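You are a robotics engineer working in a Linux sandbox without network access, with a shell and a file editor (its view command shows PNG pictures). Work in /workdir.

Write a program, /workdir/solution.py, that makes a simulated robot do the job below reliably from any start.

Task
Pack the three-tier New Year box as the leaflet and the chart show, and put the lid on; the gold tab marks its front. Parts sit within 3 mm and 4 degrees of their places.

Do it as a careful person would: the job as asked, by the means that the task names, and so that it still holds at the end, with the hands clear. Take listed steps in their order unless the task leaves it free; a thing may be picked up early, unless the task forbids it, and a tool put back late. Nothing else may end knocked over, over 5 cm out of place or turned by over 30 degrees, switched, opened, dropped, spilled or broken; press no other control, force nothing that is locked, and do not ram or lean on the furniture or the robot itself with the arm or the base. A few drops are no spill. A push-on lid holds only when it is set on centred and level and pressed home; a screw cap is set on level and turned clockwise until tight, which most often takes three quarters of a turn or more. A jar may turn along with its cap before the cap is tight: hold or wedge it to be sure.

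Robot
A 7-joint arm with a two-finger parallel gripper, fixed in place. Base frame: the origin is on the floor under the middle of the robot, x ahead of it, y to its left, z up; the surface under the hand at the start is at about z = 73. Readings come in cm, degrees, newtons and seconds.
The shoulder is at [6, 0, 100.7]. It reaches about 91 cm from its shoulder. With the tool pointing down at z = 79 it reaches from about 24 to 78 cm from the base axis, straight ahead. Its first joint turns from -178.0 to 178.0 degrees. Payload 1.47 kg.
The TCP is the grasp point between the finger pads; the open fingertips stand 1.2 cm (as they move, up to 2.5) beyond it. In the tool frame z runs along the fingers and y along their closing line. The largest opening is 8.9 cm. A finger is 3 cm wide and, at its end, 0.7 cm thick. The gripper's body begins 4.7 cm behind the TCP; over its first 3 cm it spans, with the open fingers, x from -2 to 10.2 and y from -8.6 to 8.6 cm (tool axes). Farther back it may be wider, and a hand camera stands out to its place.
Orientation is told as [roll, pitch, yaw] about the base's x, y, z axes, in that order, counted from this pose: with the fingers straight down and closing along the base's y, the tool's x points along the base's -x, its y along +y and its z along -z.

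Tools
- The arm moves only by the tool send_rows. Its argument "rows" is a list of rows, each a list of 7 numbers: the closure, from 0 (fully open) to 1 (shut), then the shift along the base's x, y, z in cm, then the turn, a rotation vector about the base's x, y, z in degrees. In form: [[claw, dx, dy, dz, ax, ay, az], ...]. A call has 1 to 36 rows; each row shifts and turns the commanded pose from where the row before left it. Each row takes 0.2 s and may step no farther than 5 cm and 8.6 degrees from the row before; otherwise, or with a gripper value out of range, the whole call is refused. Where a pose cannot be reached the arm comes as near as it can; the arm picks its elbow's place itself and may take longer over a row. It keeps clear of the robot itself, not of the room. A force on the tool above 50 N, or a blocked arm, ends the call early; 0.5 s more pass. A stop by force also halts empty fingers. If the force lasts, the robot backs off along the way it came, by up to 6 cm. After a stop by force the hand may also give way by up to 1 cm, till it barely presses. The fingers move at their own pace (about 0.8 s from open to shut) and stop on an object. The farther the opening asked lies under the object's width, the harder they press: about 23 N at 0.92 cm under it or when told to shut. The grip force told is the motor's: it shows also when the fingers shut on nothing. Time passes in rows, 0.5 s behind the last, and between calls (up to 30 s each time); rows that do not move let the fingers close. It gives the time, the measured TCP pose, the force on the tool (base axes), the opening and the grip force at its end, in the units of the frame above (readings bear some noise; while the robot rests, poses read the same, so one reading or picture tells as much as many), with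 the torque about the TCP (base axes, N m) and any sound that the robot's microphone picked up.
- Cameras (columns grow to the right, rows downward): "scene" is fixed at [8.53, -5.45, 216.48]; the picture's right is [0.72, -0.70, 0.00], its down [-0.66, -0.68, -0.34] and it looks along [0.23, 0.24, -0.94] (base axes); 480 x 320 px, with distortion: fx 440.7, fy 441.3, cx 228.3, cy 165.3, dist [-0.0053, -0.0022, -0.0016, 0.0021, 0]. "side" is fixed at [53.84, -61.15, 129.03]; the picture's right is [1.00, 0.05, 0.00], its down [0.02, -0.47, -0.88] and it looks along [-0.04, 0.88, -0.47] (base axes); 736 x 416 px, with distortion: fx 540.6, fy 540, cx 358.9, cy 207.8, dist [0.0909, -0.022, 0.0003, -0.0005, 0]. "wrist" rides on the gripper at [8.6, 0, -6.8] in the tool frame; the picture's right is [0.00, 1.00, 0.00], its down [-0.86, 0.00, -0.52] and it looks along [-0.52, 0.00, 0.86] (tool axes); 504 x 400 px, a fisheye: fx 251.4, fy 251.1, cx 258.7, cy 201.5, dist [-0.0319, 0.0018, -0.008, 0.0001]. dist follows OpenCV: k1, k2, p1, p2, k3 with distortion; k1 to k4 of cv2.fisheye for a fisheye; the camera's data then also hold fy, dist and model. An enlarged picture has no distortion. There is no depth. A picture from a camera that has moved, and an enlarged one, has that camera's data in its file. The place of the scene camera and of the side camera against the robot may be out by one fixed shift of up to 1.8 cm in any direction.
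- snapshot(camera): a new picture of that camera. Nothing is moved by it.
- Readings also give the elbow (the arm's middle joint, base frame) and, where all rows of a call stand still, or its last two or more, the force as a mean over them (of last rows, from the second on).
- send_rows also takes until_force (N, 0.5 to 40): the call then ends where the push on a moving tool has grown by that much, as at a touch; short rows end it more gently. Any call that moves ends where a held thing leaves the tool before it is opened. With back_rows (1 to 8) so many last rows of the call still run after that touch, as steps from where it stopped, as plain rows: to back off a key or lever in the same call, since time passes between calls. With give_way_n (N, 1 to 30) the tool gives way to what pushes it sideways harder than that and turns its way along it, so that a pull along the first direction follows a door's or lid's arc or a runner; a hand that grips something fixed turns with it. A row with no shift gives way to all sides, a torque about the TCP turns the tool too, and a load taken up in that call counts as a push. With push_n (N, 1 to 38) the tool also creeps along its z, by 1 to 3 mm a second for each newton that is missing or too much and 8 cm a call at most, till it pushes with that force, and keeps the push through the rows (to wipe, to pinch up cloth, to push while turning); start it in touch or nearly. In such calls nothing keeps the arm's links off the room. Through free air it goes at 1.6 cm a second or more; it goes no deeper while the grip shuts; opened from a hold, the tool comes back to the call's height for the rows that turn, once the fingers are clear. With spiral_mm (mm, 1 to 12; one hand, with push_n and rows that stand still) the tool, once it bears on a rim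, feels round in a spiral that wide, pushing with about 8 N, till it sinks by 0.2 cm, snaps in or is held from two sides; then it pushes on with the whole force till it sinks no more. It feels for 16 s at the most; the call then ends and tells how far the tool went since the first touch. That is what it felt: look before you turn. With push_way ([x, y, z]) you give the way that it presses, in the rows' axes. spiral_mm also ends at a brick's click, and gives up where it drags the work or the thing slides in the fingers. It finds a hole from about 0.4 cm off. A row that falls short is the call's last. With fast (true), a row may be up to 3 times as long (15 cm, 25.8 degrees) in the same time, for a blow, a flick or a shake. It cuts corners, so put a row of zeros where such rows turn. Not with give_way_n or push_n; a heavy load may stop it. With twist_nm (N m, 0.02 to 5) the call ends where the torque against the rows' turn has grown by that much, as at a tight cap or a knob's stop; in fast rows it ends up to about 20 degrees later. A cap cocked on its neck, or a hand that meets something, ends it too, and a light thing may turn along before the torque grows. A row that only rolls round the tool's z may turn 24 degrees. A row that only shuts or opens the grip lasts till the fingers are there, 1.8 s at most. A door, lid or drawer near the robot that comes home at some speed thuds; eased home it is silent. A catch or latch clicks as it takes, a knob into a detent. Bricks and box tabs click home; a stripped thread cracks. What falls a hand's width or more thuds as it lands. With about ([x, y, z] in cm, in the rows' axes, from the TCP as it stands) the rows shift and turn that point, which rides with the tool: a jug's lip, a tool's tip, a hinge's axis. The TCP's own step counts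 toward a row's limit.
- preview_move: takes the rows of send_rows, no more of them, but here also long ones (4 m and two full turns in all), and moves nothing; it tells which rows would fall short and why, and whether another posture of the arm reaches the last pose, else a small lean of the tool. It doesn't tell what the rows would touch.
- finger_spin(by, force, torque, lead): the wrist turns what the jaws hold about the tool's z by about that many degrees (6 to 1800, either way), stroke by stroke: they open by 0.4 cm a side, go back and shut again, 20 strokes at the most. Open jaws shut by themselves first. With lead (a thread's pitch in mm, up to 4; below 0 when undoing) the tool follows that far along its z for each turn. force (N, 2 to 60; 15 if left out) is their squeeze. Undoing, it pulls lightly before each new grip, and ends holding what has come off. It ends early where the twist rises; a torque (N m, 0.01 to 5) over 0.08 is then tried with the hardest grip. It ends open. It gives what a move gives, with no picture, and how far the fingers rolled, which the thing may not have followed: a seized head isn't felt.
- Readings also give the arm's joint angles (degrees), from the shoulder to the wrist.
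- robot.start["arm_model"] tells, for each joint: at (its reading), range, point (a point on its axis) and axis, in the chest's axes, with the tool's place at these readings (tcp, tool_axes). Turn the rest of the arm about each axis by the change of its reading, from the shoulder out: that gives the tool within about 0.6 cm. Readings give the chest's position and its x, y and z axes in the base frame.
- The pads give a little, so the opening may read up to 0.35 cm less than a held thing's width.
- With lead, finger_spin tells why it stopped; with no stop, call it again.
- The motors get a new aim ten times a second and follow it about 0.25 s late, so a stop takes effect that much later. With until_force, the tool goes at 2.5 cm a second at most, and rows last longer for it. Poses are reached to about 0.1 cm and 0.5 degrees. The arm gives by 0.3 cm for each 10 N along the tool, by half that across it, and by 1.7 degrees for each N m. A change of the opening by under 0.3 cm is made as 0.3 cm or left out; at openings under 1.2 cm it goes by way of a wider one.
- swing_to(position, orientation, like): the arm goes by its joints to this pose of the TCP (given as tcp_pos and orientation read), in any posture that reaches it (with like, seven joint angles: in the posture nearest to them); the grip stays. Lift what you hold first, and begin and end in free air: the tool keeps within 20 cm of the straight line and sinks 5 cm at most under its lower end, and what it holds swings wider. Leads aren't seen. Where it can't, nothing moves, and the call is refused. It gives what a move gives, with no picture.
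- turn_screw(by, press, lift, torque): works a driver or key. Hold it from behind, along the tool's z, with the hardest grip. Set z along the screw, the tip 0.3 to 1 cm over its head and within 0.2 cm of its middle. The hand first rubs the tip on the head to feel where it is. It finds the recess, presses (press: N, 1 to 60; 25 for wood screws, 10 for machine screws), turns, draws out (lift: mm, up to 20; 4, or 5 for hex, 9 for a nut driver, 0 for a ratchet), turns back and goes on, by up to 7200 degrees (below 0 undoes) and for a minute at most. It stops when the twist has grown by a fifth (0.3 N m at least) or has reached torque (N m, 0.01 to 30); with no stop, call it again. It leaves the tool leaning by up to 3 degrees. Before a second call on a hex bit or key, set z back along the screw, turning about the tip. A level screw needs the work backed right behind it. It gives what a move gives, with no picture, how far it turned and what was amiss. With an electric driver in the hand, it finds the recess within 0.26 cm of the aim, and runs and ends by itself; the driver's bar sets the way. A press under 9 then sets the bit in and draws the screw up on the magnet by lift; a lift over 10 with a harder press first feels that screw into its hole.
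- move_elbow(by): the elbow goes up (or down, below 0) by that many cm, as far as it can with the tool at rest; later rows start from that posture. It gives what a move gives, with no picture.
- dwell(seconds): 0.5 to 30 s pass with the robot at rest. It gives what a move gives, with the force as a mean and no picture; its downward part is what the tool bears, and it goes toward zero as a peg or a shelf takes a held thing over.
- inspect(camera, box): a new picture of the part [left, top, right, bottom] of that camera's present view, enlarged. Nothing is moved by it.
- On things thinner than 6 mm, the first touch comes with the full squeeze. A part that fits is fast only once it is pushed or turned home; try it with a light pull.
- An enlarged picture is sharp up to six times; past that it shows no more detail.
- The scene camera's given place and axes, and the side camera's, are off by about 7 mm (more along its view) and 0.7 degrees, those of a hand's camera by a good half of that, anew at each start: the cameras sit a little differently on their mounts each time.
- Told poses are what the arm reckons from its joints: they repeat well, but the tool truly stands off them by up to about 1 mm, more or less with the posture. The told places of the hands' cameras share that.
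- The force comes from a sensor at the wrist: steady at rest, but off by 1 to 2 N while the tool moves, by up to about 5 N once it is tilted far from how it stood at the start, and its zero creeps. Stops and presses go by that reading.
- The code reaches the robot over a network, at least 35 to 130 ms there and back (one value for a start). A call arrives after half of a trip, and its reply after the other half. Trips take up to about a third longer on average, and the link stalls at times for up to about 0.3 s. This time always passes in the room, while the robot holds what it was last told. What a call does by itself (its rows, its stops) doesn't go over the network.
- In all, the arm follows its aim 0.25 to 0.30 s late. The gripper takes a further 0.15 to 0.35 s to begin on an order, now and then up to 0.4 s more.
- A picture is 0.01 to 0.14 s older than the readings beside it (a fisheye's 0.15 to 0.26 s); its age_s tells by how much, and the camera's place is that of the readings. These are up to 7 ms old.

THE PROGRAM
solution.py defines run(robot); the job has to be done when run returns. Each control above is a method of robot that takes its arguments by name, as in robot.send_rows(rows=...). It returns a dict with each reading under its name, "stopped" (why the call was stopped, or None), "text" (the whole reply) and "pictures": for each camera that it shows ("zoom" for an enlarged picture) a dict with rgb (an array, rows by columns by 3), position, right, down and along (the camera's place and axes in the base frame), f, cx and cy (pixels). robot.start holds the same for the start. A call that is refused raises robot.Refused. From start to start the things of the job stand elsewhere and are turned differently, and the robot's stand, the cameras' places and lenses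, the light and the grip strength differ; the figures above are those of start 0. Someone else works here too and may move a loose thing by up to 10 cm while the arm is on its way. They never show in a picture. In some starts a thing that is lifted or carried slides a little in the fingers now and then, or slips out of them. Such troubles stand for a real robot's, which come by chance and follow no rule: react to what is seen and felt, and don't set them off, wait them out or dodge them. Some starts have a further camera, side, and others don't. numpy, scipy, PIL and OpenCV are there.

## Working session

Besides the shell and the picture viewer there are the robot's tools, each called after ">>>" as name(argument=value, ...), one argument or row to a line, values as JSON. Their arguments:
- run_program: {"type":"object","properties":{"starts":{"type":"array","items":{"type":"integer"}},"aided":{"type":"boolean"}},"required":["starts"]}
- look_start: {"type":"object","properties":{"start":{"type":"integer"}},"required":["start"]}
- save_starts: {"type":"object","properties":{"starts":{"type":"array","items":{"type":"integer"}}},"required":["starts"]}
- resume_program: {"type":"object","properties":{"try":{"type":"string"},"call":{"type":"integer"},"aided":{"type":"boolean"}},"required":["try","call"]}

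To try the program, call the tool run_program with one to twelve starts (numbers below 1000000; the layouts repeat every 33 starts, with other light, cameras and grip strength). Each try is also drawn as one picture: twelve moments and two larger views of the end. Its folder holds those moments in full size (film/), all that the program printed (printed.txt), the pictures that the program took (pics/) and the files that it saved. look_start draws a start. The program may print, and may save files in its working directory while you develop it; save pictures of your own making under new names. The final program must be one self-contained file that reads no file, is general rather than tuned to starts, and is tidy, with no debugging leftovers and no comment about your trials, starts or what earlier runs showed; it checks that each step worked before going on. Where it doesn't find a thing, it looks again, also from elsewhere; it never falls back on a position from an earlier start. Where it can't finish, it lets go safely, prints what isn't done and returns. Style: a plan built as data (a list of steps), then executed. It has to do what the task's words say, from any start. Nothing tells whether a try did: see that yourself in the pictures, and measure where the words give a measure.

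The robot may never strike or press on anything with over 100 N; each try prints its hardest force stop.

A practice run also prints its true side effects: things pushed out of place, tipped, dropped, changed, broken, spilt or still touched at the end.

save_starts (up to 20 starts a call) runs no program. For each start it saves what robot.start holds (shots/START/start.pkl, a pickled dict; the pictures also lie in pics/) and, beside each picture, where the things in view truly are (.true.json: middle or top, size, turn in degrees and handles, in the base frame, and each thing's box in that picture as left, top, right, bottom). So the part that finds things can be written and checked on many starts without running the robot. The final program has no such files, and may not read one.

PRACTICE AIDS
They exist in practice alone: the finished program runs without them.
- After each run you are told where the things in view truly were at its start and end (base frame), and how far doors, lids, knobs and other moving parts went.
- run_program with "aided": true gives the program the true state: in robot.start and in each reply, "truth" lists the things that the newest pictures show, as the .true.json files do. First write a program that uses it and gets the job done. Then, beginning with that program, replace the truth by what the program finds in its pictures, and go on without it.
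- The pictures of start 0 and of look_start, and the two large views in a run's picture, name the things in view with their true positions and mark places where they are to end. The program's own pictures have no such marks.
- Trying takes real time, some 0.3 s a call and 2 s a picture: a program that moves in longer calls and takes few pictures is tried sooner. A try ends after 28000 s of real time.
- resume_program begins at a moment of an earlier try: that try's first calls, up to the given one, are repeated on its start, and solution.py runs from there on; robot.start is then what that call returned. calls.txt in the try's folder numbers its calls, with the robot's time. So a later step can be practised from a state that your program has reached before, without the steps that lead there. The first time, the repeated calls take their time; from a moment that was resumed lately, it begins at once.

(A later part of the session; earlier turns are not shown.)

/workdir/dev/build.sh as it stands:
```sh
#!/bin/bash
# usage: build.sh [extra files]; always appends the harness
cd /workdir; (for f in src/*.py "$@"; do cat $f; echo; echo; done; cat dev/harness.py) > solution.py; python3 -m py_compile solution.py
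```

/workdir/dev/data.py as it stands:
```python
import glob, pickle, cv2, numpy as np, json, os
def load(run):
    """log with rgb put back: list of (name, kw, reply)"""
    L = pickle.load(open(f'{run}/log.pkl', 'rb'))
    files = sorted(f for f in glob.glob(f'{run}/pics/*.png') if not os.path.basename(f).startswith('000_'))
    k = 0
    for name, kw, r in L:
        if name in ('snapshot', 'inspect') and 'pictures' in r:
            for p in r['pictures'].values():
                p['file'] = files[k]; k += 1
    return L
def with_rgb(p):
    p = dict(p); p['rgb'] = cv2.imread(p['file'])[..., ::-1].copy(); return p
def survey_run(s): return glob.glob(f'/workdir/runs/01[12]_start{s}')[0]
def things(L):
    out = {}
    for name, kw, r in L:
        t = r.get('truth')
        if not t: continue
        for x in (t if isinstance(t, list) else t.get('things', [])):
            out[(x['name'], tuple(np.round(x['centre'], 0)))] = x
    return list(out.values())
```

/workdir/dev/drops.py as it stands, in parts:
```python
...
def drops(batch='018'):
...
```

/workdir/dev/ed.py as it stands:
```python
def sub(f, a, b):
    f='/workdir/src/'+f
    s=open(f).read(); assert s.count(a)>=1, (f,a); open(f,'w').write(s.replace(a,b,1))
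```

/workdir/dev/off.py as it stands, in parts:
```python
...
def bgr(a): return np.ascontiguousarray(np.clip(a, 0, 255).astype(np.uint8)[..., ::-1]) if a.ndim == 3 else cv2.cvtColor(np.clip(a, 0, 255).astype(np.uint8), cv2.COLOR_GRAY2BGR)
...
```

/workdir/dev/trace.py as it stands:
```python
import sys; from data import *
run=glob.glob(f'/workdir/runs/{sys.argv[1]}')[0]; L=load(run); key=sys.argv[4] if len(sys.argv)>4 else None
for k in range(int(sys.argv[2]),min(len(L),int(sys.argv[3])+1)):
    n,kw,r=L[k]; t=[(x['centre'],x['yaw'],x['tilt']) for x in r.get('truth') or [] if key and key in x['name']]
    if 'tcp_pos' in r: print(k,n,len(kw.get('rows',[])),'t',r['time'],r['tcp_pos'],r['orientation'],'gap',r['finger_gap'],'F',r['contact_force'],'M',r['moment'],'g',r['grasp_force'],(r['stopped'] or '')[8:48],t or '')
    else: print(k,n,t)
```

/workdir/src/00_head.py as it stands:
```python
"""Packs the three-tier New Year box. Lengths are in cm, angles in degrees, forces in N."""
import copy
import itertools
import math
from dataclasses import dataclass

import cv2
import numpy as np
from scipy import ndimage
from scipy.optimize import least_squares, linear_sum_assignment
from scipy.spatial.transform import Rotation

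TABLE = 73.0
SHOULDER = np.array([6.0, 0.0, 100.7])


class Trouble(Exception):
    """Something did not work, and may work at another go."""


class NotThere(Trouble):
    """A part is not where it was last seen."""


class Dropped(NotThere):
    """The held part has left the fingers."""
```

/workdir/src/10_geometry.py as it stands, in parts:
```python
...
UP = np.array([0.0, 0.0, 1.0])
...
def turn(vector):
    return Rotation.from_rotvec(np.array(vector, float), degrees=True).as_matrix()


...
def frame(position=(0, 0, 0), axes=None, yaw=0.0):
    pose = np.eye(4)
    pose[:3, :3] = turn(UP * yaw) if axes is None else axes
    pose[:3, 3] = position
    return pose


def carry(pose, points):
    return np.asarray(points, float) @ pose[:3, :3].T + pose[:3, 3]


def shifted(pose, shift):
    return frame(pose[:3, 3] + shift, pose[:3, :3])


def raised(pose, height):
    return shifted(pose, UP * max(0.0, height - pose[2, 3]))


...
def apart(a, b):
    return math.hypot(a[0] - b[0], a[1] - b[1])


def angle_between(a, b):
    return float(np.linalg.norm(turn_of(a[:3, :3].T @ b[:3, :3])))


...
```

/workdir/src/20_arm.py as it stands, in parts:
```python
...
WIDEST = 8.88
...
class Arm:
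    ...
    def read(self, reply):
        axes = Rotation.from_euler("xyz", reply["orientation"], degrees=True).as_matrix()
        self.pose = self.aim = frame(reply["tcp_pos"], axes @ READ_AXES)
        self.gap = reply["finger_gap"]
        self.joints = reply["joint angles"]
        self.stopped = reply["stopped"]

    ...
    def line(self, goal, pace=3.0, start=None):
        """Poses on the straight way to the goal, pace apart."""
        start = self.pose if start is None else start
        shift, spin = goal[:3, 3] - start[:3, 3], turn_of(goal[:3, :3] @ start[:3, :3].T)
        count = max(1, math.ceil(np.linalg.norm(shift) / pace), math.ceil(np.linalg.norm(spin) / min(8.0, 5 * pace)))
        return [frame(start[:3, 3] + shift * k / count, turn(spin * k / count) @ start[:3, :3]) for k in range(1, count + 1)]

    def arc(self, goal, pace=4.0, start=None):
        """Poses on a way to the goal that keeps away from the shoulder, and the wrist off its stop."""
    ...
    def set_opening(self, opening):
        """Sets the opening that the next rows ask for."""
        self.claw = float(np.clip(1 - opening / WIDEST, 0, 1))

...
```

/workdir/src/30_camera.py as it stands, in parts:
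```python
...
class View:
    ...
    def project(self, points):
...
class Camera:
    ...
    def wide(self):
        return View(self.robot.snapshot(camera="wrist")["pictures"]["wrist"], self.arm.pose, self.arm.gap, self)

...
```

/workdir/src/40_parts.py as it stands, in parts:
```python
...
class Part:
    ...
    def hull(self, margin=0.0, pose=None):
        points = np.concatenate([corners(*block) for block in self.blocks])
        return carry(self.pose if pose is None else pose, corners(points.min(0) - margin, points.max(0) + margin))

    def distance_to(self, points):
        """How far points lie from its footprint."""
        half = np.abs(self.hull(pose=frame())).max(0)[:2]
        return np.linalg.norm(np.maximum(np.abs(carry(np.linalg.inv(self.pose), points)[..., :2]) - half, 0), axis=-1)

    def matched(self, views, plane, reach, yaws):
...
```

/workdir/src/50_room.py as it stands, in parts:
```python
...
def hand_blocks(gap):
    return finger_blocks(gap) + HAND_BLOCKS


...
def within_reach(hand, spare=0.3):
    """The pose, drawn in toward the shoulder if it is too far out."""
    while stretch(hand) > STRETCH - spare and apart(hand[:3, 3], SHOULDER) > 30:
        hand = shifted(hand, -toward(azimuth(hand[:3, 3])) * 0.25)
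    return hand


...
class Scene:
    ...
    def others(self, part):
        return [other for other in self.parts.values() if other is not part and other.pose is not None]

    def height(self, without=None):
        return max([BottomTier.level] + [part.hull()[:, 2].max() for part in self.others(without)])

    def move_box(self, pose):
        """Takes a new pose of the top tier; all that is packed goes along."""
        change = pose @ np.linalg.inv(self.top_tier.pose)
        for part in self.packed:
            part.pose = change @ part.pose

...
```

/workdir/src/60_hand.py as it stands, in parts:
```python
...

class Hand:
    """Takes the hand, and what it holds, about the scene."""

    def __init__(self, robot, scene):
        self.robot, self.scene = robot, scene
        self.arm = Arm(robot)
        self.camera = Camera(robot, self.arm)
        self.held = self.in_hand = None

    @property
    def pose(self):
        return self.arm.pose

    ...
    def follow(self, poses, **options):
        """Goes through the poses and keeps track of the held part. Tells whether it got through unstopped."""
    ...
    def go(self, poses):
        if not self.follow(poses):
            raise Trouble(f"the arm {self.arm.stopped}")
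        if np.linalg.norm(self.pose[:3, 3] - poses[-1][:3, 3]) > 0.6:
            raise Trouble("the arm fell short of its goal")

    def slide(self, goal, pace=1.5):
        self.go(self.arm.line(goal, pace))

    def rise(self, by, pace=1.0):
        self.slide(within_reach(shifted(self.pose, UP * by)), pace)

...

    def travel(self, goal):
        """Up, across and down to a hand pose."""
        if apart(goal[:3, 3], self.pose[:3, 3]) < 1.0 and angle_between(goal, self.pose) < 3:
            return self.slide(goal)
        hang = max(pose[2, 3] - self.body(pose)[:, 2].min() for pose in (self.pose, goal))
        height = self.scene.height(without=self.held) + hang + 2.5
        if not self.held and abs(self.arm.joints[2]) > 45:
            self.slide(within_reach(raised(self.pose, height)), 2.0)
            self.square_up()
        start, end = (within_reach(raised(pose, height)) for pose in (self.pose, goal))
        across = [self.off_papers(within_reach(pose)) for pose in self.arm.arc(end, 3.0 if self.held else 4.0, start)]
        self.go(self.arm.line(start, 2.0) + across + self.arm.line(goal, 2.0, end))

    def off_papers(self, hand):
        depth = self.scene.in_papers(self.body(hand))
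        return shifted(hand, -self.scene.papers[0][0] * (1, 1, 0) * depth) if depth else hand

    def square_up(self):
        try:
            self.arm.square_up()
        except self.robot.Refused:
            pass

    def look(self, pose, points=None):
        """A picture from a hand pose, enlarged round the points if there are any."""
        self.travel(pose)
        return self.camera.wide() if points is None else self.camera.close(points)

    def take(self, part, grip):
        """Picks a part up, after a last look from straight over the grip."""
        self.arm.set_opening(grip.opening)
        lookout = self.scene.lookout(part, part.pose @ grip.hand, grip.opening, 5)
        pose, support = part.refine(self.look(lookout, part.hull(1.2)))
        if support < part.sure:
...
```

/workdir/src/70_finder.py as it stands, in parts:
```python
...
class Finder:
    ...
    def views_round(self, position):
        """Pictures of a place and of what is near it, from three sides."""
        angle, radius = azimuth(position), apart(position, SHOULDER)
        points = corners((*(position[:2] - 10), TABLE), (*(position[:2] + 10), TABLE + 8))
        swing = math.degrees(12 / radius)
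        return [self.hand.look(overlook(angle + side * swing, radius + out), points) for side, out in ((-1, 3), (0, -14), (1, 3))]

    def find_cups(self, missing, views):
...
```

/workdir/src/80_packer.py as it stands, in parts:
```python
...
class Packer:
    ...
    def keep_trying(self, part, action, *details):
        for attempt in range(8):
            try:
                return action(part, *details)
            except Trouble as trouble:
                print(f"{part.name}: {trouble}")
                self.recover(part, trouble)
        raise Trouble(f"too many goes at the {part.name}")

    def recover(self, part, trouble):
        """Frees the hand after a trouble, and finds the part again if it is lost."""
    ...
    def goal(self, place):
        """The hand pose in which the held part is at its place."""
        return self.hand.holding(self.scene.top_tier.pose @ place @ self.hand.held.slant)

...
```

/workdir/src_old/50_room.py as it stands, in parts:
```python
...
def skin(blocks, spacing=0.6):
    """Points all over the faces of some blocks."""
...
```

View /workdir/view/m.png

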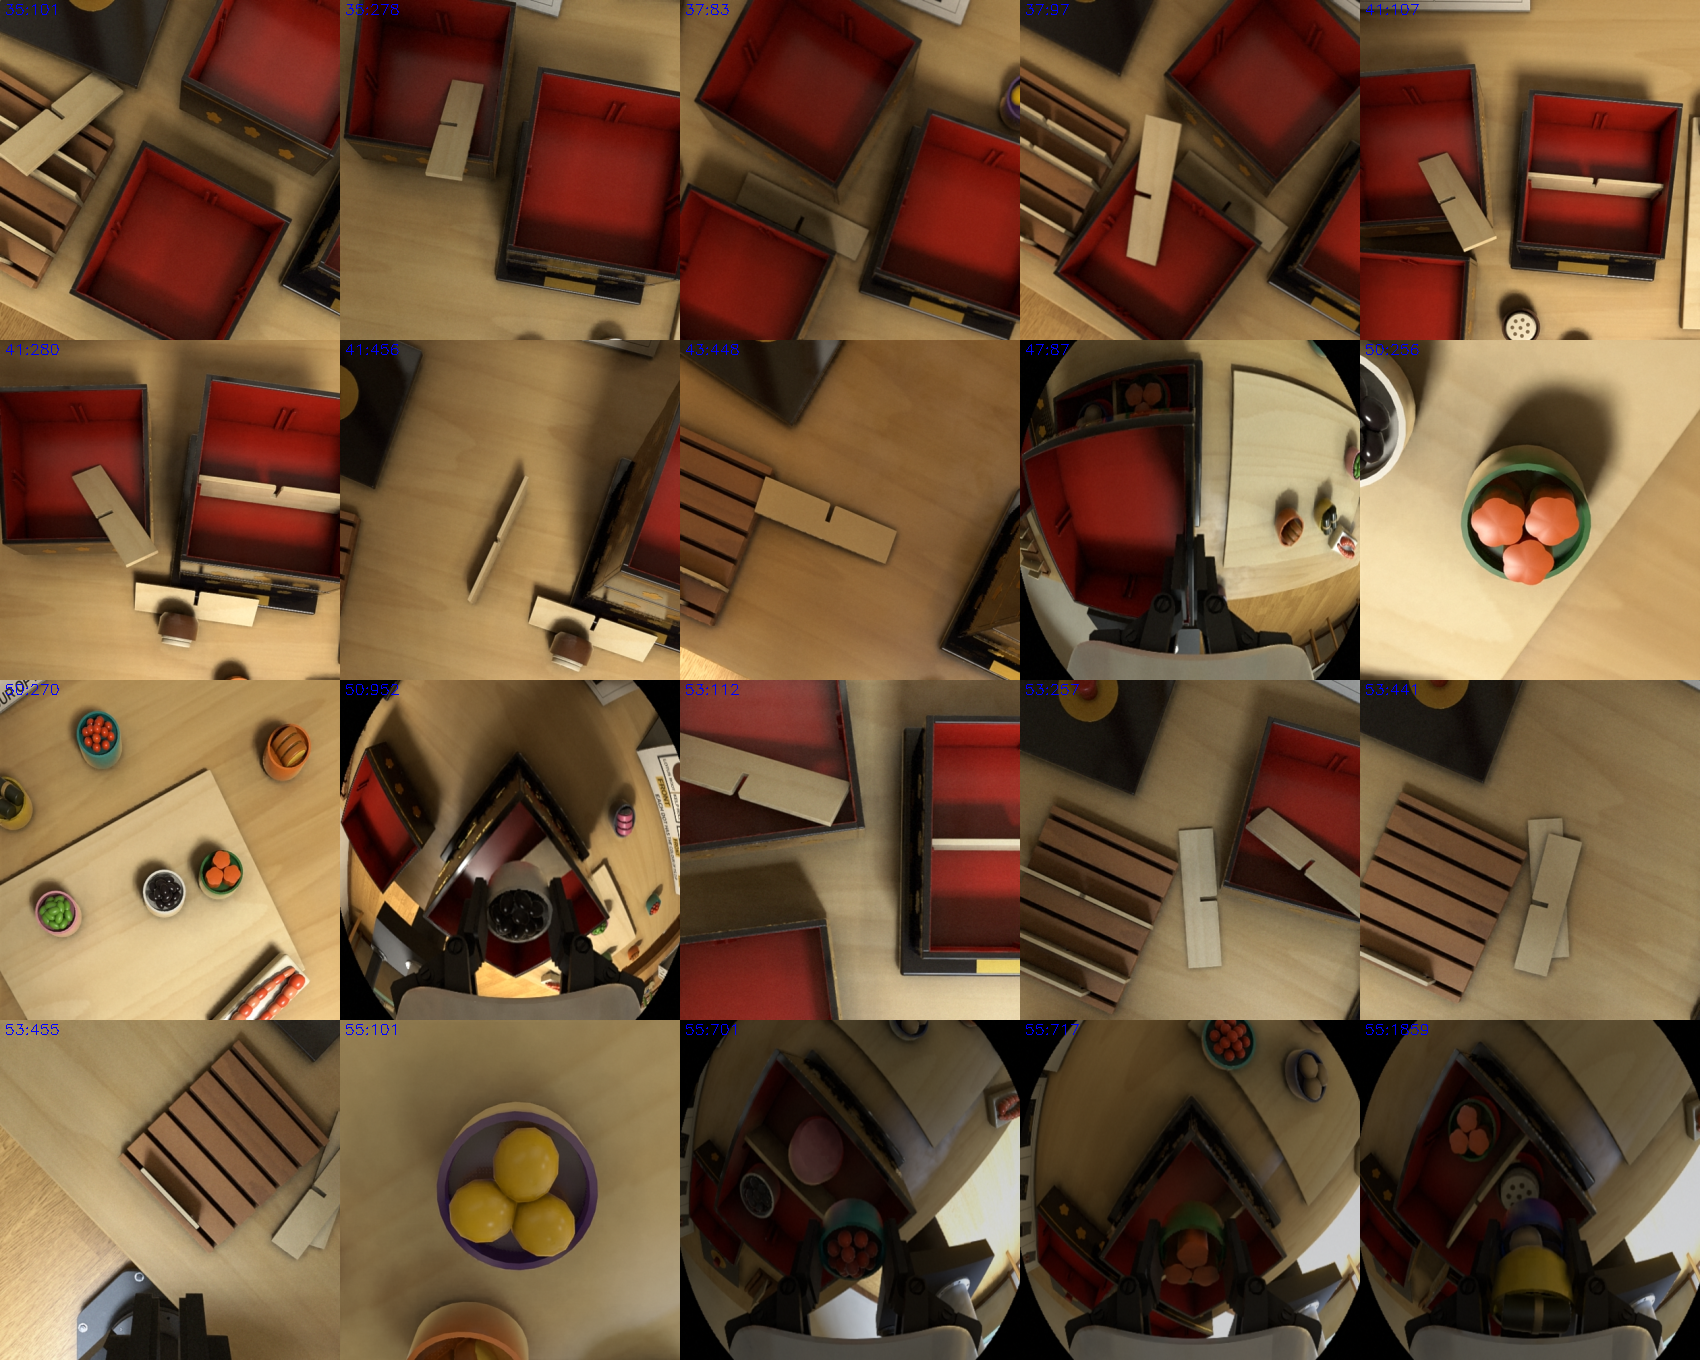

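```bash
cd /workdir/dev && ls ../runs/018_start55/pics | head -3; ls ../runs/018_start55/pics | tail -3; sed -i "s|files = sorted(f for f in glob.glob(f'{run}/pics/\*.png') if not os.path.basename(f).startswith('000_'))|files = sorted((f for f in glob.glob(f'{run}/pics/*.png') if not os.path.basename(f).startswith('000_')), key=lambda f: int(os.path.basename(f).split('_')[0]))|" data.py && python3 drops.py
```

```text
000_scene.json
000_scene.png
000_side.json
974_wrist.png
990_wrist.json
990_wrist.png
60
Counter({'Cup': 27, 'Divider': 10, 'CrossDivider': 8, 'Lid': 7, 'Tray': 5, 'ShortDivider': 2, 'Tier': 1})
(504, 504, 3)
```

View /workdir/view/m2.png

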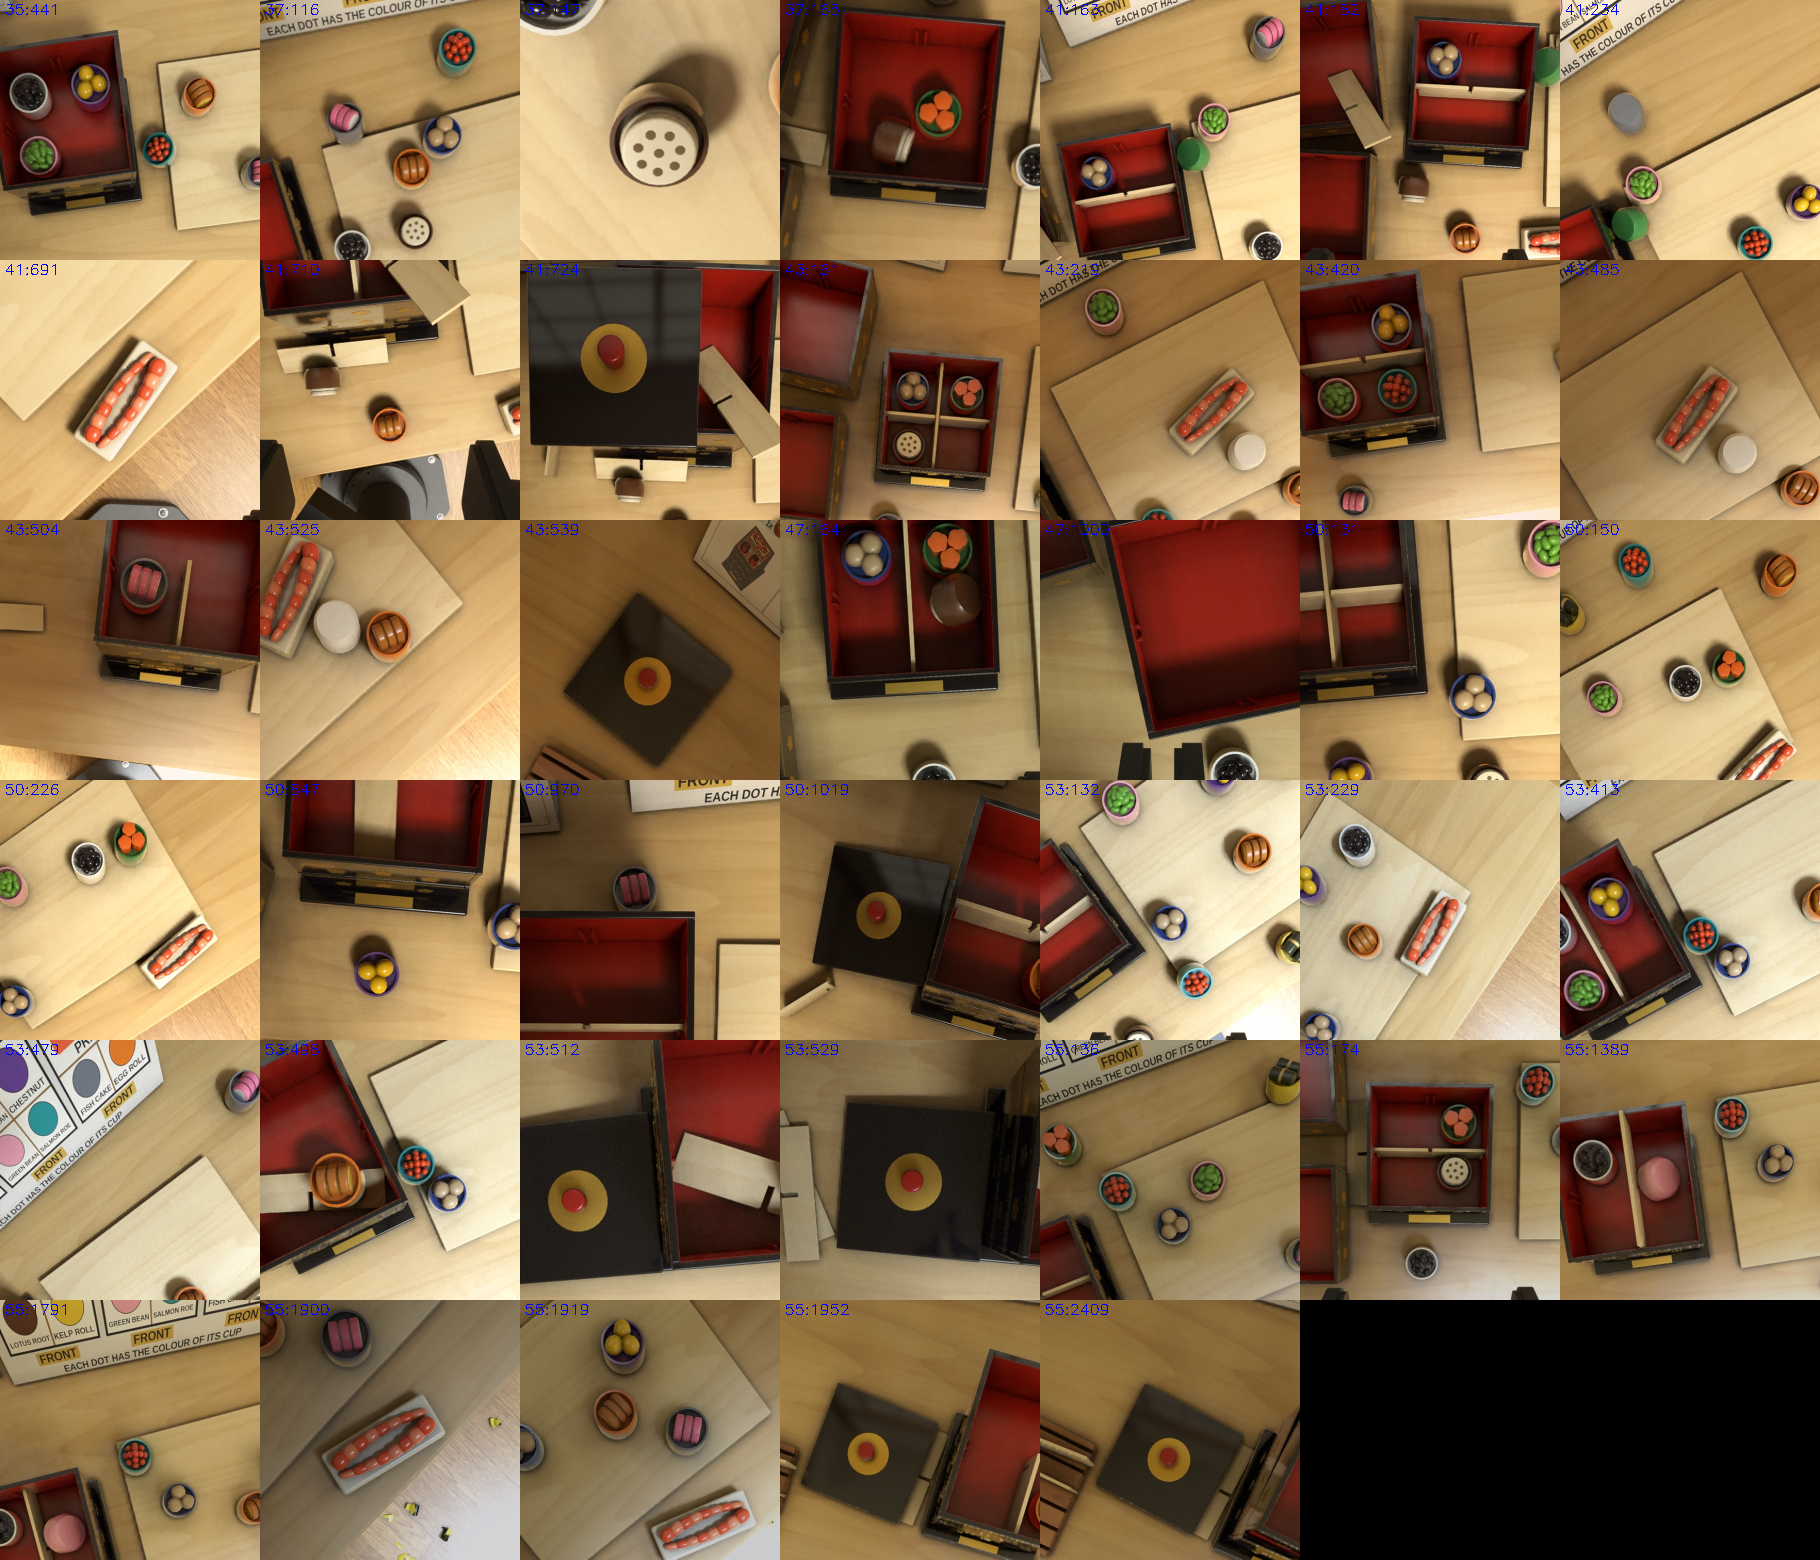

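```bash
cd /workdir/dev && python3 trace.py 018_start37 143 151 | cut -c1-200; python3 - <<'E'
from data import *
L=pickle.load(open('/workdir/runs/018_start37/log.pkl','rb'))
for k in (141,142,146,147,148,149,150,151,len(L)-3,len(L)-2,len(L)-1):
    r=L[k][2]
    if 'tcp_pos' in r: print(k,r['tcp_pos'],r['orientation'],r['joint angles'],r['elbow'],r['text'][:0] if 'text' in r else '',(r['stopped'] or '')[:80])
print(L[-1][2]['text'][:900])
print(np.round(L[150][1]['rows'],1))
E
tail -32 ../runs/018_start37/printed.txt | grep -v '^$' | cut -c1-200 | tail -5; grep -v '^$' ../runs/018_start37/printed.txt | grep -B8 -A3 "Stopped" | cut -c1-200
```

```text
143 send_rows 1 t 260.2 [36.59, 9.69, 76.27] [0.0, -0.3, -149.9] gap 4.52 F [-0.1, -0.5, 0.3] M [0.06, 0.01, 0.01] g 20.2  
144 send_rows 7 t 262.2 [36.59, 9.7, 80.79] [0.0, -0.3, -149.9] gap 4.52 F [-0.1, -0.3, -0.4] M [0.03, 0.02, -0.01] g 20.7  
145 send_rows 15 t 265.9 [59.21, 2.12, 84.57] [-0.2, -0.1, -133.3] gap 5.52 F [-0.1, -0.3, 0.1] M [0.05, 0.02, 0.0] g 0.0  
146 send_rows 1 t 267.1 [59.2, 2.12, 84.57] [-0.2, -0.1, -133.3] gap 6.12 F [-0.2, -0.4, 0.0] M [0.06, 0.0, 0.0] g 0.1  
147 send_rows 5 t 268.8 [59.19, 2.12, 87.91] [-0.1, -0.1, -133.3] gap 6.12 F [0.0, -0.3, 0.3] M [0.06, 0.01, 0.0] g 0.0  
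148 send_rows 15 t 272.5 [54.75, -8.54, 107.91] [0.2, 25.6, 170.3] gap 6.12 F [0.1, 0.0, 0.0] M [0.0, 0.04, -0.01] g 0.0  
149 inspect []
150 send_rows 8 t 274.3 [46.09, -2.05, 108.13] [0.4, 26.4, 177.1] gap 6.12 F [0.2, -0.3, 0.9] M [0.05, 0.12, 0.01] g 0.0 in row 6: the arm was blocked (arm near  
151 send_rows 1 t 275.6 [46.05, -2.14, 107.91] [0.3, 26.2, 177.0] gap 6.72 F [0.0, -0.1, 0.0] M [0.0, 0.02, -0.01] g 0.1  
141 [36.61, 9.68, 81.41] [0.3, 0.1, -149.8] [-12.6, -13.6, 32.3, 158.2, 12.6, 33.8, -21.7] [4.1, 3.3, 130.21]  
142 [36.55, 9.67, 76.25] [0.2, 0.1, -149.9] [-16.3, -1.0, 34.2, 159.7, 1.0, 21.0, -13.1] [10.5, 1.79, 130.12]  
146 [59.2, 2.12, 84.57] [-0.2, -0.1, -133.3] [-19.8, 22.0, 24.0, 111.5, -11.6, 49.0, -36.5] [21.2, -3.19, 126.11]  
147 [59.19, 2.12, 87.91] [-0.1, -0.1, -133.3] [-20.3, 18.9, 24.7, 109.7, -9.6, 53.5, -37.8] [19.91, -2.81, 126.9]  
148 [54.75, -8.54, 107.91] [0.2, 25.6, 170.3] [-32.2, -17.0, 19.9, 124.2, 8.9, 46.4, -6.7] [3.71, 3.59, 130.21]  
150 [46.09, -2.05, 108.13] [0.4, 26.4, 177.1] [-23.9, -37.2, 16.7, 139.1, 15.4, 51.2, -12.1] [-6.0, 6.89, 127.1]  stopped in row 6: the arm was blocked (arm near the robot's body); the commanded
151 [46.05, -2.14, 107.91] [0.3, 26.2, 177.0] [-23.9, -37.1, 16.7, 139.2, 15.4, 51.2, -12.1] [-5.9, 6.9, 127.12]  
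359 [-9.5, 30.16, 108.06] [0.5, 26.1, -62.8] [-39.1, 51.6, 163.9, 146.2, -20.6, 59.4, 17.3] [22.3, -11.4, 122.78]  
360 [-9.47, 30.18, 108.07] [0.4, 26.1, -62.8] [-39.1, 51.6, 163.8, 146.2, -20.6, 59.4, 17.3] [22.3, -11.4, 122.78]  
361 [-8.38, 30.67, 109.13] [0.4, 26.1, -64.3] [-39.8, 51.7, 163.3, 144.4, -20.9, 61.2, 17.2] [22.21, -11.6, 122.8]  
time: 613.5
tcp_pos: [-8.38, 30.67, 109.13]
orientation: [0.4, 26.1, -64.3]
contact_force: [-0.4, -0.3, 0.2]
moment: [0.01, -0.05, -0.02]
finger_gap: 8.24
grasp_force: 0.1
joint angles: [-39.8, 51.7, 163.3, 144.4, -20.9, 61.2, 17.2]
elbow: [22.21, -11.6, 122.8]
joints allow a turn about the tool's z of: [170.0, -110.0]
chest position: [0.03, -0.01, 100.68]
chest axes: [[1.0, 0.0, 0.0], [0.0, 1.0, 0.0], [0.0, 0.0, 1.0]]
stops so far: 1
[[ 0.3 -0.   0.  -0.1 -0.1  0.3  0.1]
 [ 0.3 -3.   2.2  0.   0.  -0.1  2. ]
 [ 0.3 -3.   2.2  0.   0.  -0.1  2.3]
 [ 0.3 -3.   2.2  0.   0.  -0.1  2.7]
 [ 0.3 -3.   2.2  0.   0.  -0.1  3.1]
 [ 0.3 -3.   2.2  0.   0.  -0.1  3.7]
 [ 0.3  0.  -0.   0.   0.  -0.  -0. ]
 [ 0.3  0.   0.   0.   0.   0.   0. ]]
  File "solution.py", line 1604, in _go
    return _go0(self, poses)
  File "solution.py", line 1009, in go
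    raise Trouble("the arm fell short of its goal")
<run_path>.Trouble: the arm fell short of its goal
   [350] measure Cup : at [85.16 -7.22 76.55] yaw 0.0 tilt 24.0 d [-0.32  0.61  0.45] sup 0.63
       [('taro', 9.0), ('carrot', 9.0)]
   [352] measure Cup : at [87.21 31.45 76.4 ] yaw 0.0 tilt 24.0 d [-0.26  0.28  0.3 ] sup 0.45
   [354] measure Cup : at [78.08 39.94 75.51] yaw 0.0 tilt 0.0 d [ 0.35 -0.23 -0.59] sup 0.29
   [356] measure Cup : at [ 83.3  -34.64  76.46] yaw -2.2 tilt 24.0 d [-0.43  0.19  0.36] sup 0.56
       [('taro', 9.0), ('carrot', 9.0)]
   [358] measure Cup : at [85.55 -1.12 76.72] yaw 0.0 tilt 24.0 d [-0.68  0.21  0.62] sup 0.59
       [('taro', 9.0), ('carrot', 9.0)]
Stopped: the arm fell short of its goal. Not done: make room round the box; middle tier on; middle tier: divider from left to right; middle tier: divider from front to back; middle tier: black beans; 
Traceback (most recent call last):
  File "solution.py", line 1635, in run
    try: _run(rec)
```

```bash
cd /workdir/runs/018_start37 && ls . film | head -40; cd /workdir/dev; python3 - <<'E'
from data import *
import collections
for run in sorted(glob.glob('/workdir/runs/01[678]*')):
    L=pickle.load(open(f'{run}/log.pkl','rb'))
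    J=np.array([r['joint angles'] for n,k,r in L if 'joint angles' in r]); E=np.array([r['elbow'] for n,k,r in L if 'joint angles' in r])
    print(run[-11:],'j2 min',J[:,1].min(),'|j3| max',abs(J[:,2]).max(),'j4 max',J[:,3].max(),'j6',J[:,5].min(),J[:,5].max(),'elbow x min',E[:,0].min(),'blocked',sum('blocked' in (r.get('stopped') or '') for n,k,r in L))
print(L[0][2]['arm_model'])
E
```

```text
.:
calls.txt
film
film.png
log.pkl
pics
printed.txt
solution.py

film:
00_0s.png
01_24s.png
02_58s.png
03_85s.png
04_114s.png
05_145s.png
06_196s.png
07_246s.png
08_308s.png
09_388s.png
10_514s.png
11_614s.png
/016_start0 j2 min -50.7 |j3| max 55.7 j4 max 146.7 j6 41.4 76.2 elbow x min -12.4 blocked 0
016_start10 j2 min -49.7 |j3| max 57.1 j4 max 150.8 j6 6.2 93.7 elbow x min -12.29 blocked 0
016_start13 j2 min -46.4 |j3| max 72.3 j4 max 158.0 j6 5.1 85.9 elbow x min -12.2 blocked 0
016_start14 j2 min -52.6 |j3| max 65.2 j4 max 168.1 j6 -0.3 79.5 elbow x min -14.41 blocked 0
016_start17 j2 min -50.4 |j3| max 79.0 j4 max 162.6 j6 -5.0 81.7 elbow x min -12.8 blocked 0
/016_start2 j2 min -46.7 |j3| max 118.2 j4 max 169.2 j6 -54.1 77.4 elbow x min -12.29 blocked 0
016_start20 j2 min -50.4 |j3| max 94.6 j4 max 168.4 j6 -21.4 94.8 elbow x min -13.51 blocked 0
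016_start22 j2 min -55.6 |j3| max 99.8 j4 max 158.4 j6 -19.5 87.6 elbow x min -8.79 blocked 0
/016_start4 j2 min -50.5 |j3| max 102.6 j4 max 157.0 j6 13.3 91.7 elbow x min -13.61 blocked 0
/016_start5 j2 min -51.0 |j3| max 70.5 j4 max 146.7 j6 33.7 80.5 elbow x min -13.1 blocked 0
/016_start7 j2 min -49.4 |j3| max 57.5 j4 max 161.6 j6 26.7 95.1 elbow x min -12.9 blocked 0
/016_start8 j2 min -50.6 |j3| max 70.3 j4 max 160.8 j6 -14.5 82.3 elbow x min -12.41 blocked 0
/017_start0 j2 min -50.3 |j3| max 56.1 j4 max 159.7 j6 -14.2 100.2 elbow x min -12.5 blocked 0
017_start34 j2 min -49.5 |j3| max 60.5 j4 max 165.4 j6 21.0 81.3 elbow x min -12.42 blocked 0
017_start36 j2 min -50.0 |j3| max 101.3 j4 max 162.7 j6 6.3 79.9 elbow x min -13.1 blocked 0
017_start39 j2 min -50.1 |j3| max 99.6 j4 max 144.5 j6 4.1 80.6 elbow x min -12.7 blocked 0
/017_start4 j2 min -50.3 |j3| max 102.2 j4 max 165.5 j6 9.6 88.6 elbow x min -13.61 blocked 0
017_start42 j2 min -52.0 |j3| max 95.2 j4 max 175.9 j6 20.1 80.3 elbow x min -13.59 blocked 0
017_start44 j2 min -50.6 |j3| max 49.9 j4 max 164.2 j6 15.6 83.5 elbow x min -10.28 blocked 0
017_start45 j2 min -49.7 |j3| max 75.2 j4 max 172.5 j6 -4.6 92.1 elbow x min -12.71 blocked 0
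017_start48 j2 min -52.0 |j3| max 50.7 j4 max 164.9 j6 21.9 76.4 elbow x min -14.11 blocked 0
017_start49 j2 min -49.8 |j3| max 59.8 j4 max 155.1 j6 19.3 79.5 elbow x min -12.09 blocked 0
/017_start5 j2 min -51.0 |j3| max 97.7 j4 max 163.1 j6 7.6 81.9 elbow x min -13.0 blocked 0
/017_start7 j2 min -50.6 |j3| max 62.9 j4 max 160.3 j6 22.5 96.5 elbow x min -13.19 blocked 0
018_start35 j2 min -45.1 |j3| max 115.0 j4 max 167.4 j6 -18.8 79.8 elbow x min -10.08 blocked 0
018_start37 j2 min -51.6 |j3| max 163.9 j4 max 166.2 j6 21.0 94.3 elbow x min -13.99 blocked 1
018_start41 j2 min -54.2 |j3| max 66.3 j4 max 167.0 j6 -19.2 79.8 elbow x min -12.7 blocked 0
018_start43 j2 min -50.2 |j3| max 59.8 j4 max 156.7 j6 9.2 83.4 elbow x min -11.48 blocked 0
018_start47 j2 min -50.5 |j3| max 67.8 j4 max 162.6 j6 -6.1 80.4 elbow x min -13.91 blocked 0
018_start50 j2 min -49.3 |j3| max 62.8 j4 max 160.2 j6 -2.0 84.5 elbow x min -12.8 blocked 0
018_start53 j2 min -52.3 |j3| max 96.6 j4 max 175.1 j6 -38.5 83.0 elbow x min -14.0 blocked 0
018_start55 j2 min -50.0 |j3| max 62.6 j4 max 158.3 j6 -13.7 82.1 elbow x min -12.71 blocked 0
{'at': [72.56, -25.79, -41.28, 118.15, -16.84, 82.13, -143.41], 'range': [[-175.0, 175.0], [-116.0, 118.0], [-175.0, 175.0], [-3.0, 181.0], [-175.0, 175.0], [-95.0, 178.0], [-175.0, 175.0]], 'point': [[6.0, 0.0, 0.0], [6.0, 0.0, 0.0], [2.18, -12.16, 26.38], [6.55, -9.81, 28.1], [35.94, 9.22, 30.77], [35.94, 9.22, 30.77], [42.04, 13.76, 21.07]], 'axis': [[0.0, 0.0, 1.0], [-0.954, 0.2998, 0.0], [-0.1304, -0.4151, 0.9004], [-0.5389, 0.7919, 0.287], [0.7953, 0.5907, -0.1366], [-0.5963, 0.8028, 0.0], [0.0004, 0.0002, -1.0]], 'slides': [False, False, False, False, False, False, False], 'tcp': [42.05, 13.76, 6.09], 'tool_axes': [[-1.0, -0.0003, -0.0004], [-0.0003, 1.0, 0.0002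], [0.0004, 0.0002, -1.0]]}
```

```bash
cd /workdir/dev; python3 - <<'E'
from data import *
L=pickle.load(open('/workdir/runs/018_start37/log.pkl','rb'))
for k in range(351,362):
    n,kw,r=L[k]
    if 'tcp_pos' in r: print(k,n,len(kw.get('rows',[])),r['time'],r['tcp_pos'],r['orientation'],r['joint angles'],r['elbow'])
print(L[359][2]['text'][:700])
import re,collections
C=collections.Counter()
for run in sorted(glob.glob('/workdir/runs/01[678]*')):
    L=pickle.load(open(f'{run}/log.pkl','rb'))
    for k,(n,kw,r) in enumerate(L):
        for l in r.get('text','').split('\n'):
            l=re.sub(r'-?[\d.]+','#',l); C[l[:150]]+=1
for l,c in C.most_common(): 
    if c<3000: print(c,l)
E
```

```text
351 send_rows 10 591.6 [62.04, 21.39, 108.01] [0.1, 25.9, -159.0] [6.7, 4.3, 14.8, 102.9, -1.8, 47.0, 1.2] [12.99, 2.18, 129.5]
353 send_rows 6 593.9 [58.36, 29.32, 108.01] [0.0, 25.9, -150.7] [11.1, 4.4, 18.8, 102.8, -2.1, 47.1, 1.3] [12.81, 3.11, 129.5]
355 send_rows 17 598.4 [60.7, -24.6, 108.01] [0.4, 26.1, 155.9] [-15.4, 4.1, -9.0, 103.2, 0.4, 46.7, -0.2] [12.81, -2.71, 129.59]
357 send_rows 10 601.5 [65.98, -1.03, 108.02] [0.1, 26.1, 179.2] [-3.2, 4.1, 2.3, 103.1, -0.3, 46.7, 0.1] [13.31, -0.19, 129.61]
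359 send_rows 36 611.2 [-9.5, 30.16, 108.06] [0.5, 26.1, -62.8] [-39.1, 51.6, 163.9, 146.2, -20.6, 59.4, 17.3] [22.3, -11.4, 122.78]
360 send_rows 1 612.4 [-9.47, 30.18, 108.07] [0.4, 26.1, -62.8] [-39.1, 51.6, 163.8, 146.2, -20.6, 59.4, 17.3] [22.3, -11.4, 122.78]
361 send_rows 2 613.5 [-8.38, 30.67, 109.13] [0.4, 26.1, -64.3] [-39.8, 51.7, 163.3, 144.4, -20.9, 61.2, 17.2] [22.21, -11.6, 122.8]
time: 611.2
tcp_pos: [-9.5, 30.16, 108.06]
orientation: [0.5, 26.1, -62.8]
contact_force: [-0.3, -0.3, 0.4]
moment: [0.01, -0.02, -0.01]
finger_gap: 7.64
grasp_force: 0.0
joint angles: [-39.1, 51.6, 163.9, 146.2, -20.6, 59.4, 17.3]
elbow: [22.3, -11.4, 122.78]
out of reach, approached as far as the arm can: row 34 (row 34: the arm would meet the robot's body; short by 1.2 cm and 2.0 degrees)
joints allow a turn about the tool's z of: [10.0, -10.0]
chest position: [0.03, -0.01, 100.68]
chest axes: [[1.0, 0.0, 0.0], [0.0, 1.0, 0.0], [0.0, 0.0, 1.0]]
stops so far: 1
2198 stopped in row #: the force on the tool changed by as much as was asked; the commanded pose now lies on the row's line, as far along as the tool got
1983 taken
124 stops so far: #
26 heard: thud
16 stopped in row #: the held thing left the tool; the commanded pose is now the measured one
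2 out of reach, approached as far as the arm can: row # (row #: the arm would meet the robot's body; short by # cm and # degrees)
1 stopped in row #: the arm was blocked (arm near the robot's body); the commanded pose is now the measured one
1 heard: crash
```

```bash
cd /workdir/dev; python3 - <<'E'
from drops import *
D={(d['run'],d['call']):d for d in drops()}
ims=[]
for key,name in [(('41',182),'lotus'),(('43',219),'black'),(('37',165),'lotus'),(('41',163),'carrot')]:
    d=D[key]; t=[x for x in d['truth'] if name in x['name']][0]; print(t)
    for v in d['views']:
        p=v.project(t['centre']); a=cv2.getRectSubPix(bgr(v.rgb),(130,130),tuple(map(float,p))); ims.append(cv2.resize(a,None,fx=2.2,fy=2.2,interpolation=cv2.INTER_CUBIC))
cv2.imwrite('/workdir/view/m.png',np.vstack([np.hstack(ims[:6]),np.hstack(ims[6:])]))
print([ (x['name'],x.get('size')) for x in D[('41',182)]['truth']])
E
```

```text
{'name': 'lotus root cup', 'centre': [31.8, 28.7, 75.3], 'size': [4.6, 4.6, 3.7], 'yaw': 129.0, 'tilt': 90, 'foot_top_z': [72.2, 78.5]}
{'name': 'black bean cup', 'centre': [61.9, 9.5, 75.8], 'size': [4.6, 4.6, 3.7], 'yaw': -74.0, 'tilt': 180, 'foot_top_z': [74.0, 77.7]}
{'name': 'lotus root cup', 'centre': [51.6, 7.4, 77.4], 'size': [4.6, 4.6, 3.7], 'yaw': -12.0, 'tilt': 90, 'foot_top_z': [74.4, 80.4]}
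{'name': 'carrot cup', 'centre': [57.0, 27.2, 75.6], 'size': [4.6, 4.6, 3.7], 'yaw': 144.0, 'tilt': 150, 'foot_top_z': [72.7, 78.5]}
[('footed bottom tier', [17.6, 18.4, 7.0]), ('lacquer tier', [15.6, 15.6, 5.8]), ('lacquer tier', [15.6, 15.6, 5.8]), ('lacquer lid', [15.6, 15.6, 3.2]), ('long divider', [14.4, 0.4, 3.6]), ('long divider', [14.4, 0.4, 3.6]), ('long divider', [14.4, 0.4, 3.6]), ('long divider', [14.4, 0.4, 3.6]), ('long divider', [14.4, 0.4, 3.6]), ('short divider', [8.0, 0.4, 3.6]), ('taro cup', [4.6, 4.6, 3.7]), ('carrot cup', [4.6, 4.6, 3.7]), ('lotus root cup', [4.6, 4.6, 3.7]), ('kelp roll cup', [4.6, 4.6, 3.7]), ('black bean cup', [4.6, 4.6, 3.7]), ('chestnut cup', [4.6, 4.6, 3.7])]
```

View /workdir/view/m.png

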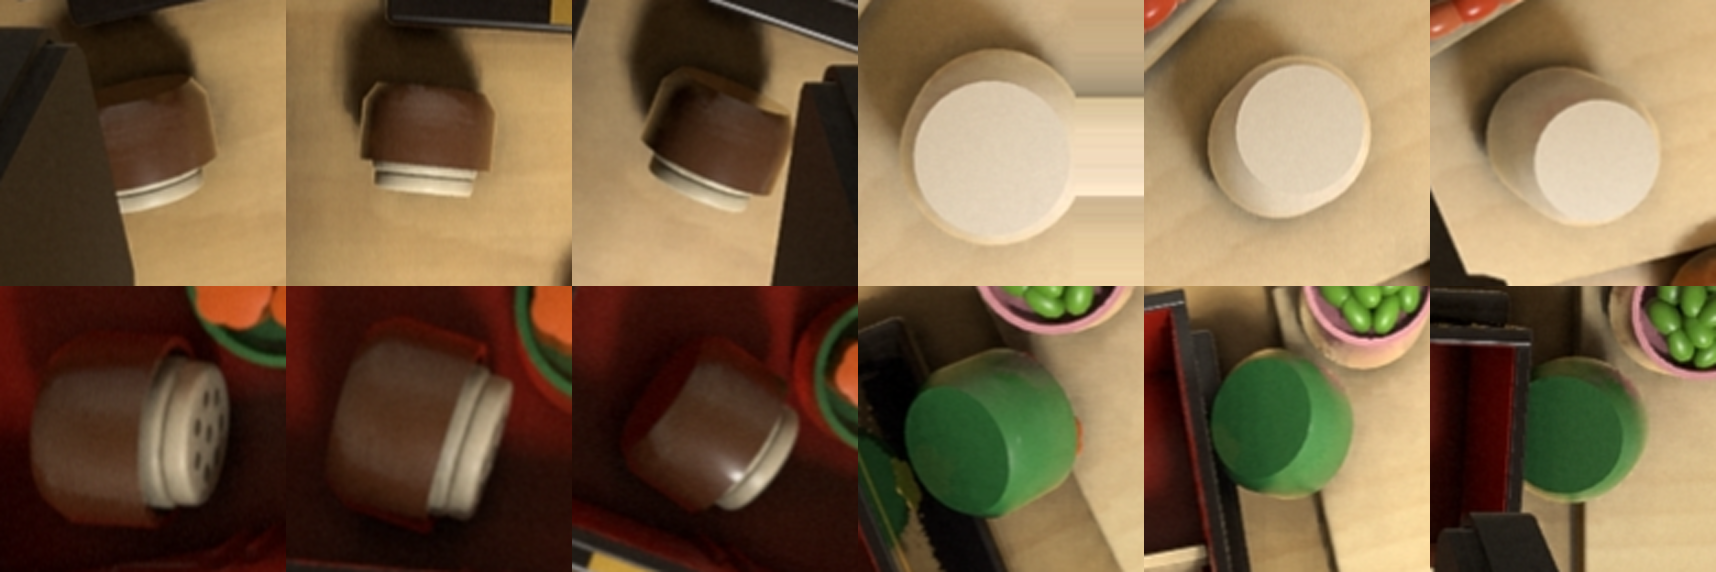

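```bash
cd /workdir && rm -rf src_old4 && cp -r src src_old4 && cd dev && python3 - <<'E'
from ed import sub
sub('40_parts.py','''        half = np.abs(self.hull(pose=frame())).max(0)[:2]
        return np.linalg.norm(np.maximum(np.abs(carry(np.linalg.inv(self.pose), points)[..., :2]) - half, 0), axis=-1)
''','''        middle, size, yaw = cv2.minAreaRect(np.float32(self.hull()[:, :2]))
        local = (points[..., :2] - middle) @ turn(UP * yaw)[:2, :2]
        return np.linalg.norm(np.maximum(np.abs(local) - np.divide(size, 2), 0), axis=-1)
''')
sub('50_room.py','''    def move_box(self, pose):''','''    def depth(self, points, without, floor):
        """How far points lie under a floor, or under the top of any other part near them."""
        tops = [np.where(part.distance_to(points) < 2.0, part.hull()[:, 2].max(), floor) for part in self.others(without)]
        return np.max(tops + [0 * points[..., 2] + floor], axis=0) - points[..., 2]

    def move_box(self, pose):''')
s=open('/workdir/src/60_hand.py').read()
a=s.index('    def travel(self, goal):'); b=s.index('    def off_papers')
s=s[:a]+'''    def safe_heights(self, poses):
        """The height at which the hand passes over everything, for each of some poses. A load is carried low."""
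        points = skin(hand_blocks(self.arm.gap), 2.0)
        if self.held:
            points = np.r_[points, carry(self.in_hand, skin(self.held.blocks, 2.0))]
        floor = CUP_TOP if self.held else self.scene.height() + 1.3
        depths = self.scene.depth(np.array([carry(pose, points) for pose in poses]), self.held, floor)
        return np.array([pose[2, 3] for pose in poses]) + depths.max(1) + 1.2

    def lift_clear(self):
        self.follow(self.arm.line(within_reach(raised(self.pose, self.safe_heights([self.pose])[0])), 2.0))

    def travel(self, goal):
        """Up, across and down to a hand pose."""
        if apart(goal[:3, 3], self.pose[:3, 3]) < 1.0 and angle_between(goal, self.pose) < 3:
            return self.slide(goal)
        if not self.held and abs(self.arm.joints[2]) > 45:
            self.square_up()
        path = [self.pose] + self.arm.arc(goal, 3.0 if self.held else 4.0)
        if self.held:
            path = [shifted(pose, UP * (min(self.pose[2, 3], goal[2, 3]) - pose[2, 3])) for pose in path]
        heights = hump(self.safe_heights(path))
        heights[[0, -1]] = np.maximum(heights[[0, -1]], (self.pose[2, 3], goal[2, 3]))
        path = [self.off_papers(within_reach(raised(pose, height))) for pose, height in zip(path, heights)]
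        self.go(self.arm.line(path[0], 2.0) + path[1:] + self.arm.line(goal, 2.0, path[-1]))

'''+s[b:]
s=s.replace('''    def square_up(self):
        try:
''','''    def square_up(self):
        self.lift_clear()
        try:
''')
s=s.replace('''        self.travel(pose)
        return self.camera.wide()''','''        try:
            self.travel(pose)
        except Stuck:
            if self.held:
                raise
            self.square_up()
            self.travel(pose)
        return self.camera.wide()''')
s=s.replace('''raise Trouble(f"the arm {self.arm.stopped}")''','''raise Stuck(f"the arm {self.arm.stopped}")''').replace('raise Trouble("the arm fell short','raise Stuck("the arm fell short')
s=s.replace('''        self.slide(within_reach(shifted(self.pose, UP * by)), pace)''','''        self.follow(self.arm.line(within_reach(shifted(self.pose, UP * by)), pace))''')
s=s.replace('''

class Hand:''','''
CUP_TOP = TABLE + 4.7


def hump(heights, slope=3.5):
    """Heights along a way, no lower than the given ones or their neighbours, that rise once and fall once."""
    heights = ndimage.maximum_filter1d(heights, 3)
    heights = np.minimum(np.maximum.accumulate(heights), np.maximum.accumulate(heights[::-1])[::-1])
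    steps = np.arange(len(heights))
    return (heights - slope * np.abs(steps - steps[:, None])).max(1)


class Hand:''',1)
open('/workdir/src/60_hand.py','w').write(s)
sub('00_head.py','class NotThere(Trouble):','''class Stuck(Trouble):
    """The arm did not get to its goal."""


class NotThere(Trouble):''')
# views round a fall: wider opening keeps the fingers out of the picture
sub('70_finder.py','''        swing = math.degrees(12 / radius)
''','''        swing = math.degrees(12 / radius)
        self.hand.arm.set_opening(WIDEST)
''')
E
grep -n "square_up" ../src/*.py
```

```text
../src/20_arm.py:83:    def square_up(self):
../src/60_hand.py:90:            self.square_up()
../src/60_hand.py:103:    def square_up(self):
../src/60_hand.py:106:            self.arm.square_up()
../src/60_hand.py:117:            self.square_up()
../src/80_packer.py:16:        self.hand.square_up()
```

```bash
cd /workdir/dev && python3 - <<'E'
from ed import sub
sub('70_finder.py','((-1, 3), (0, -14), (1, 3))','((-1, -2), (0, -15), (1, -2))')
sub('80_packer.py','''        for attempt in range(8):
            try:
                return action(part, *details)
            except Trouble as trouble:
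                print(f"{part.name}: {trouble}")
                self.recover(part, trouble)
        raise Trouble(f"too many goes at the {part.name}")
''','''        troubles = []
        while len(troubles) < 10 and all(troubles.count(trouble) < 4 for trouble in troubles):
            try:
                return action(part, *details)
            except Trouble as trouble:
                print(f"{part.name}: {trouble}")
                troubles.append(str(trouble))
                self.recover(part, trouble)
        raise Trouble(troubles[-1])
''')
E
./build.sh dev/debug.py && echo ok
```

```text
ok
```

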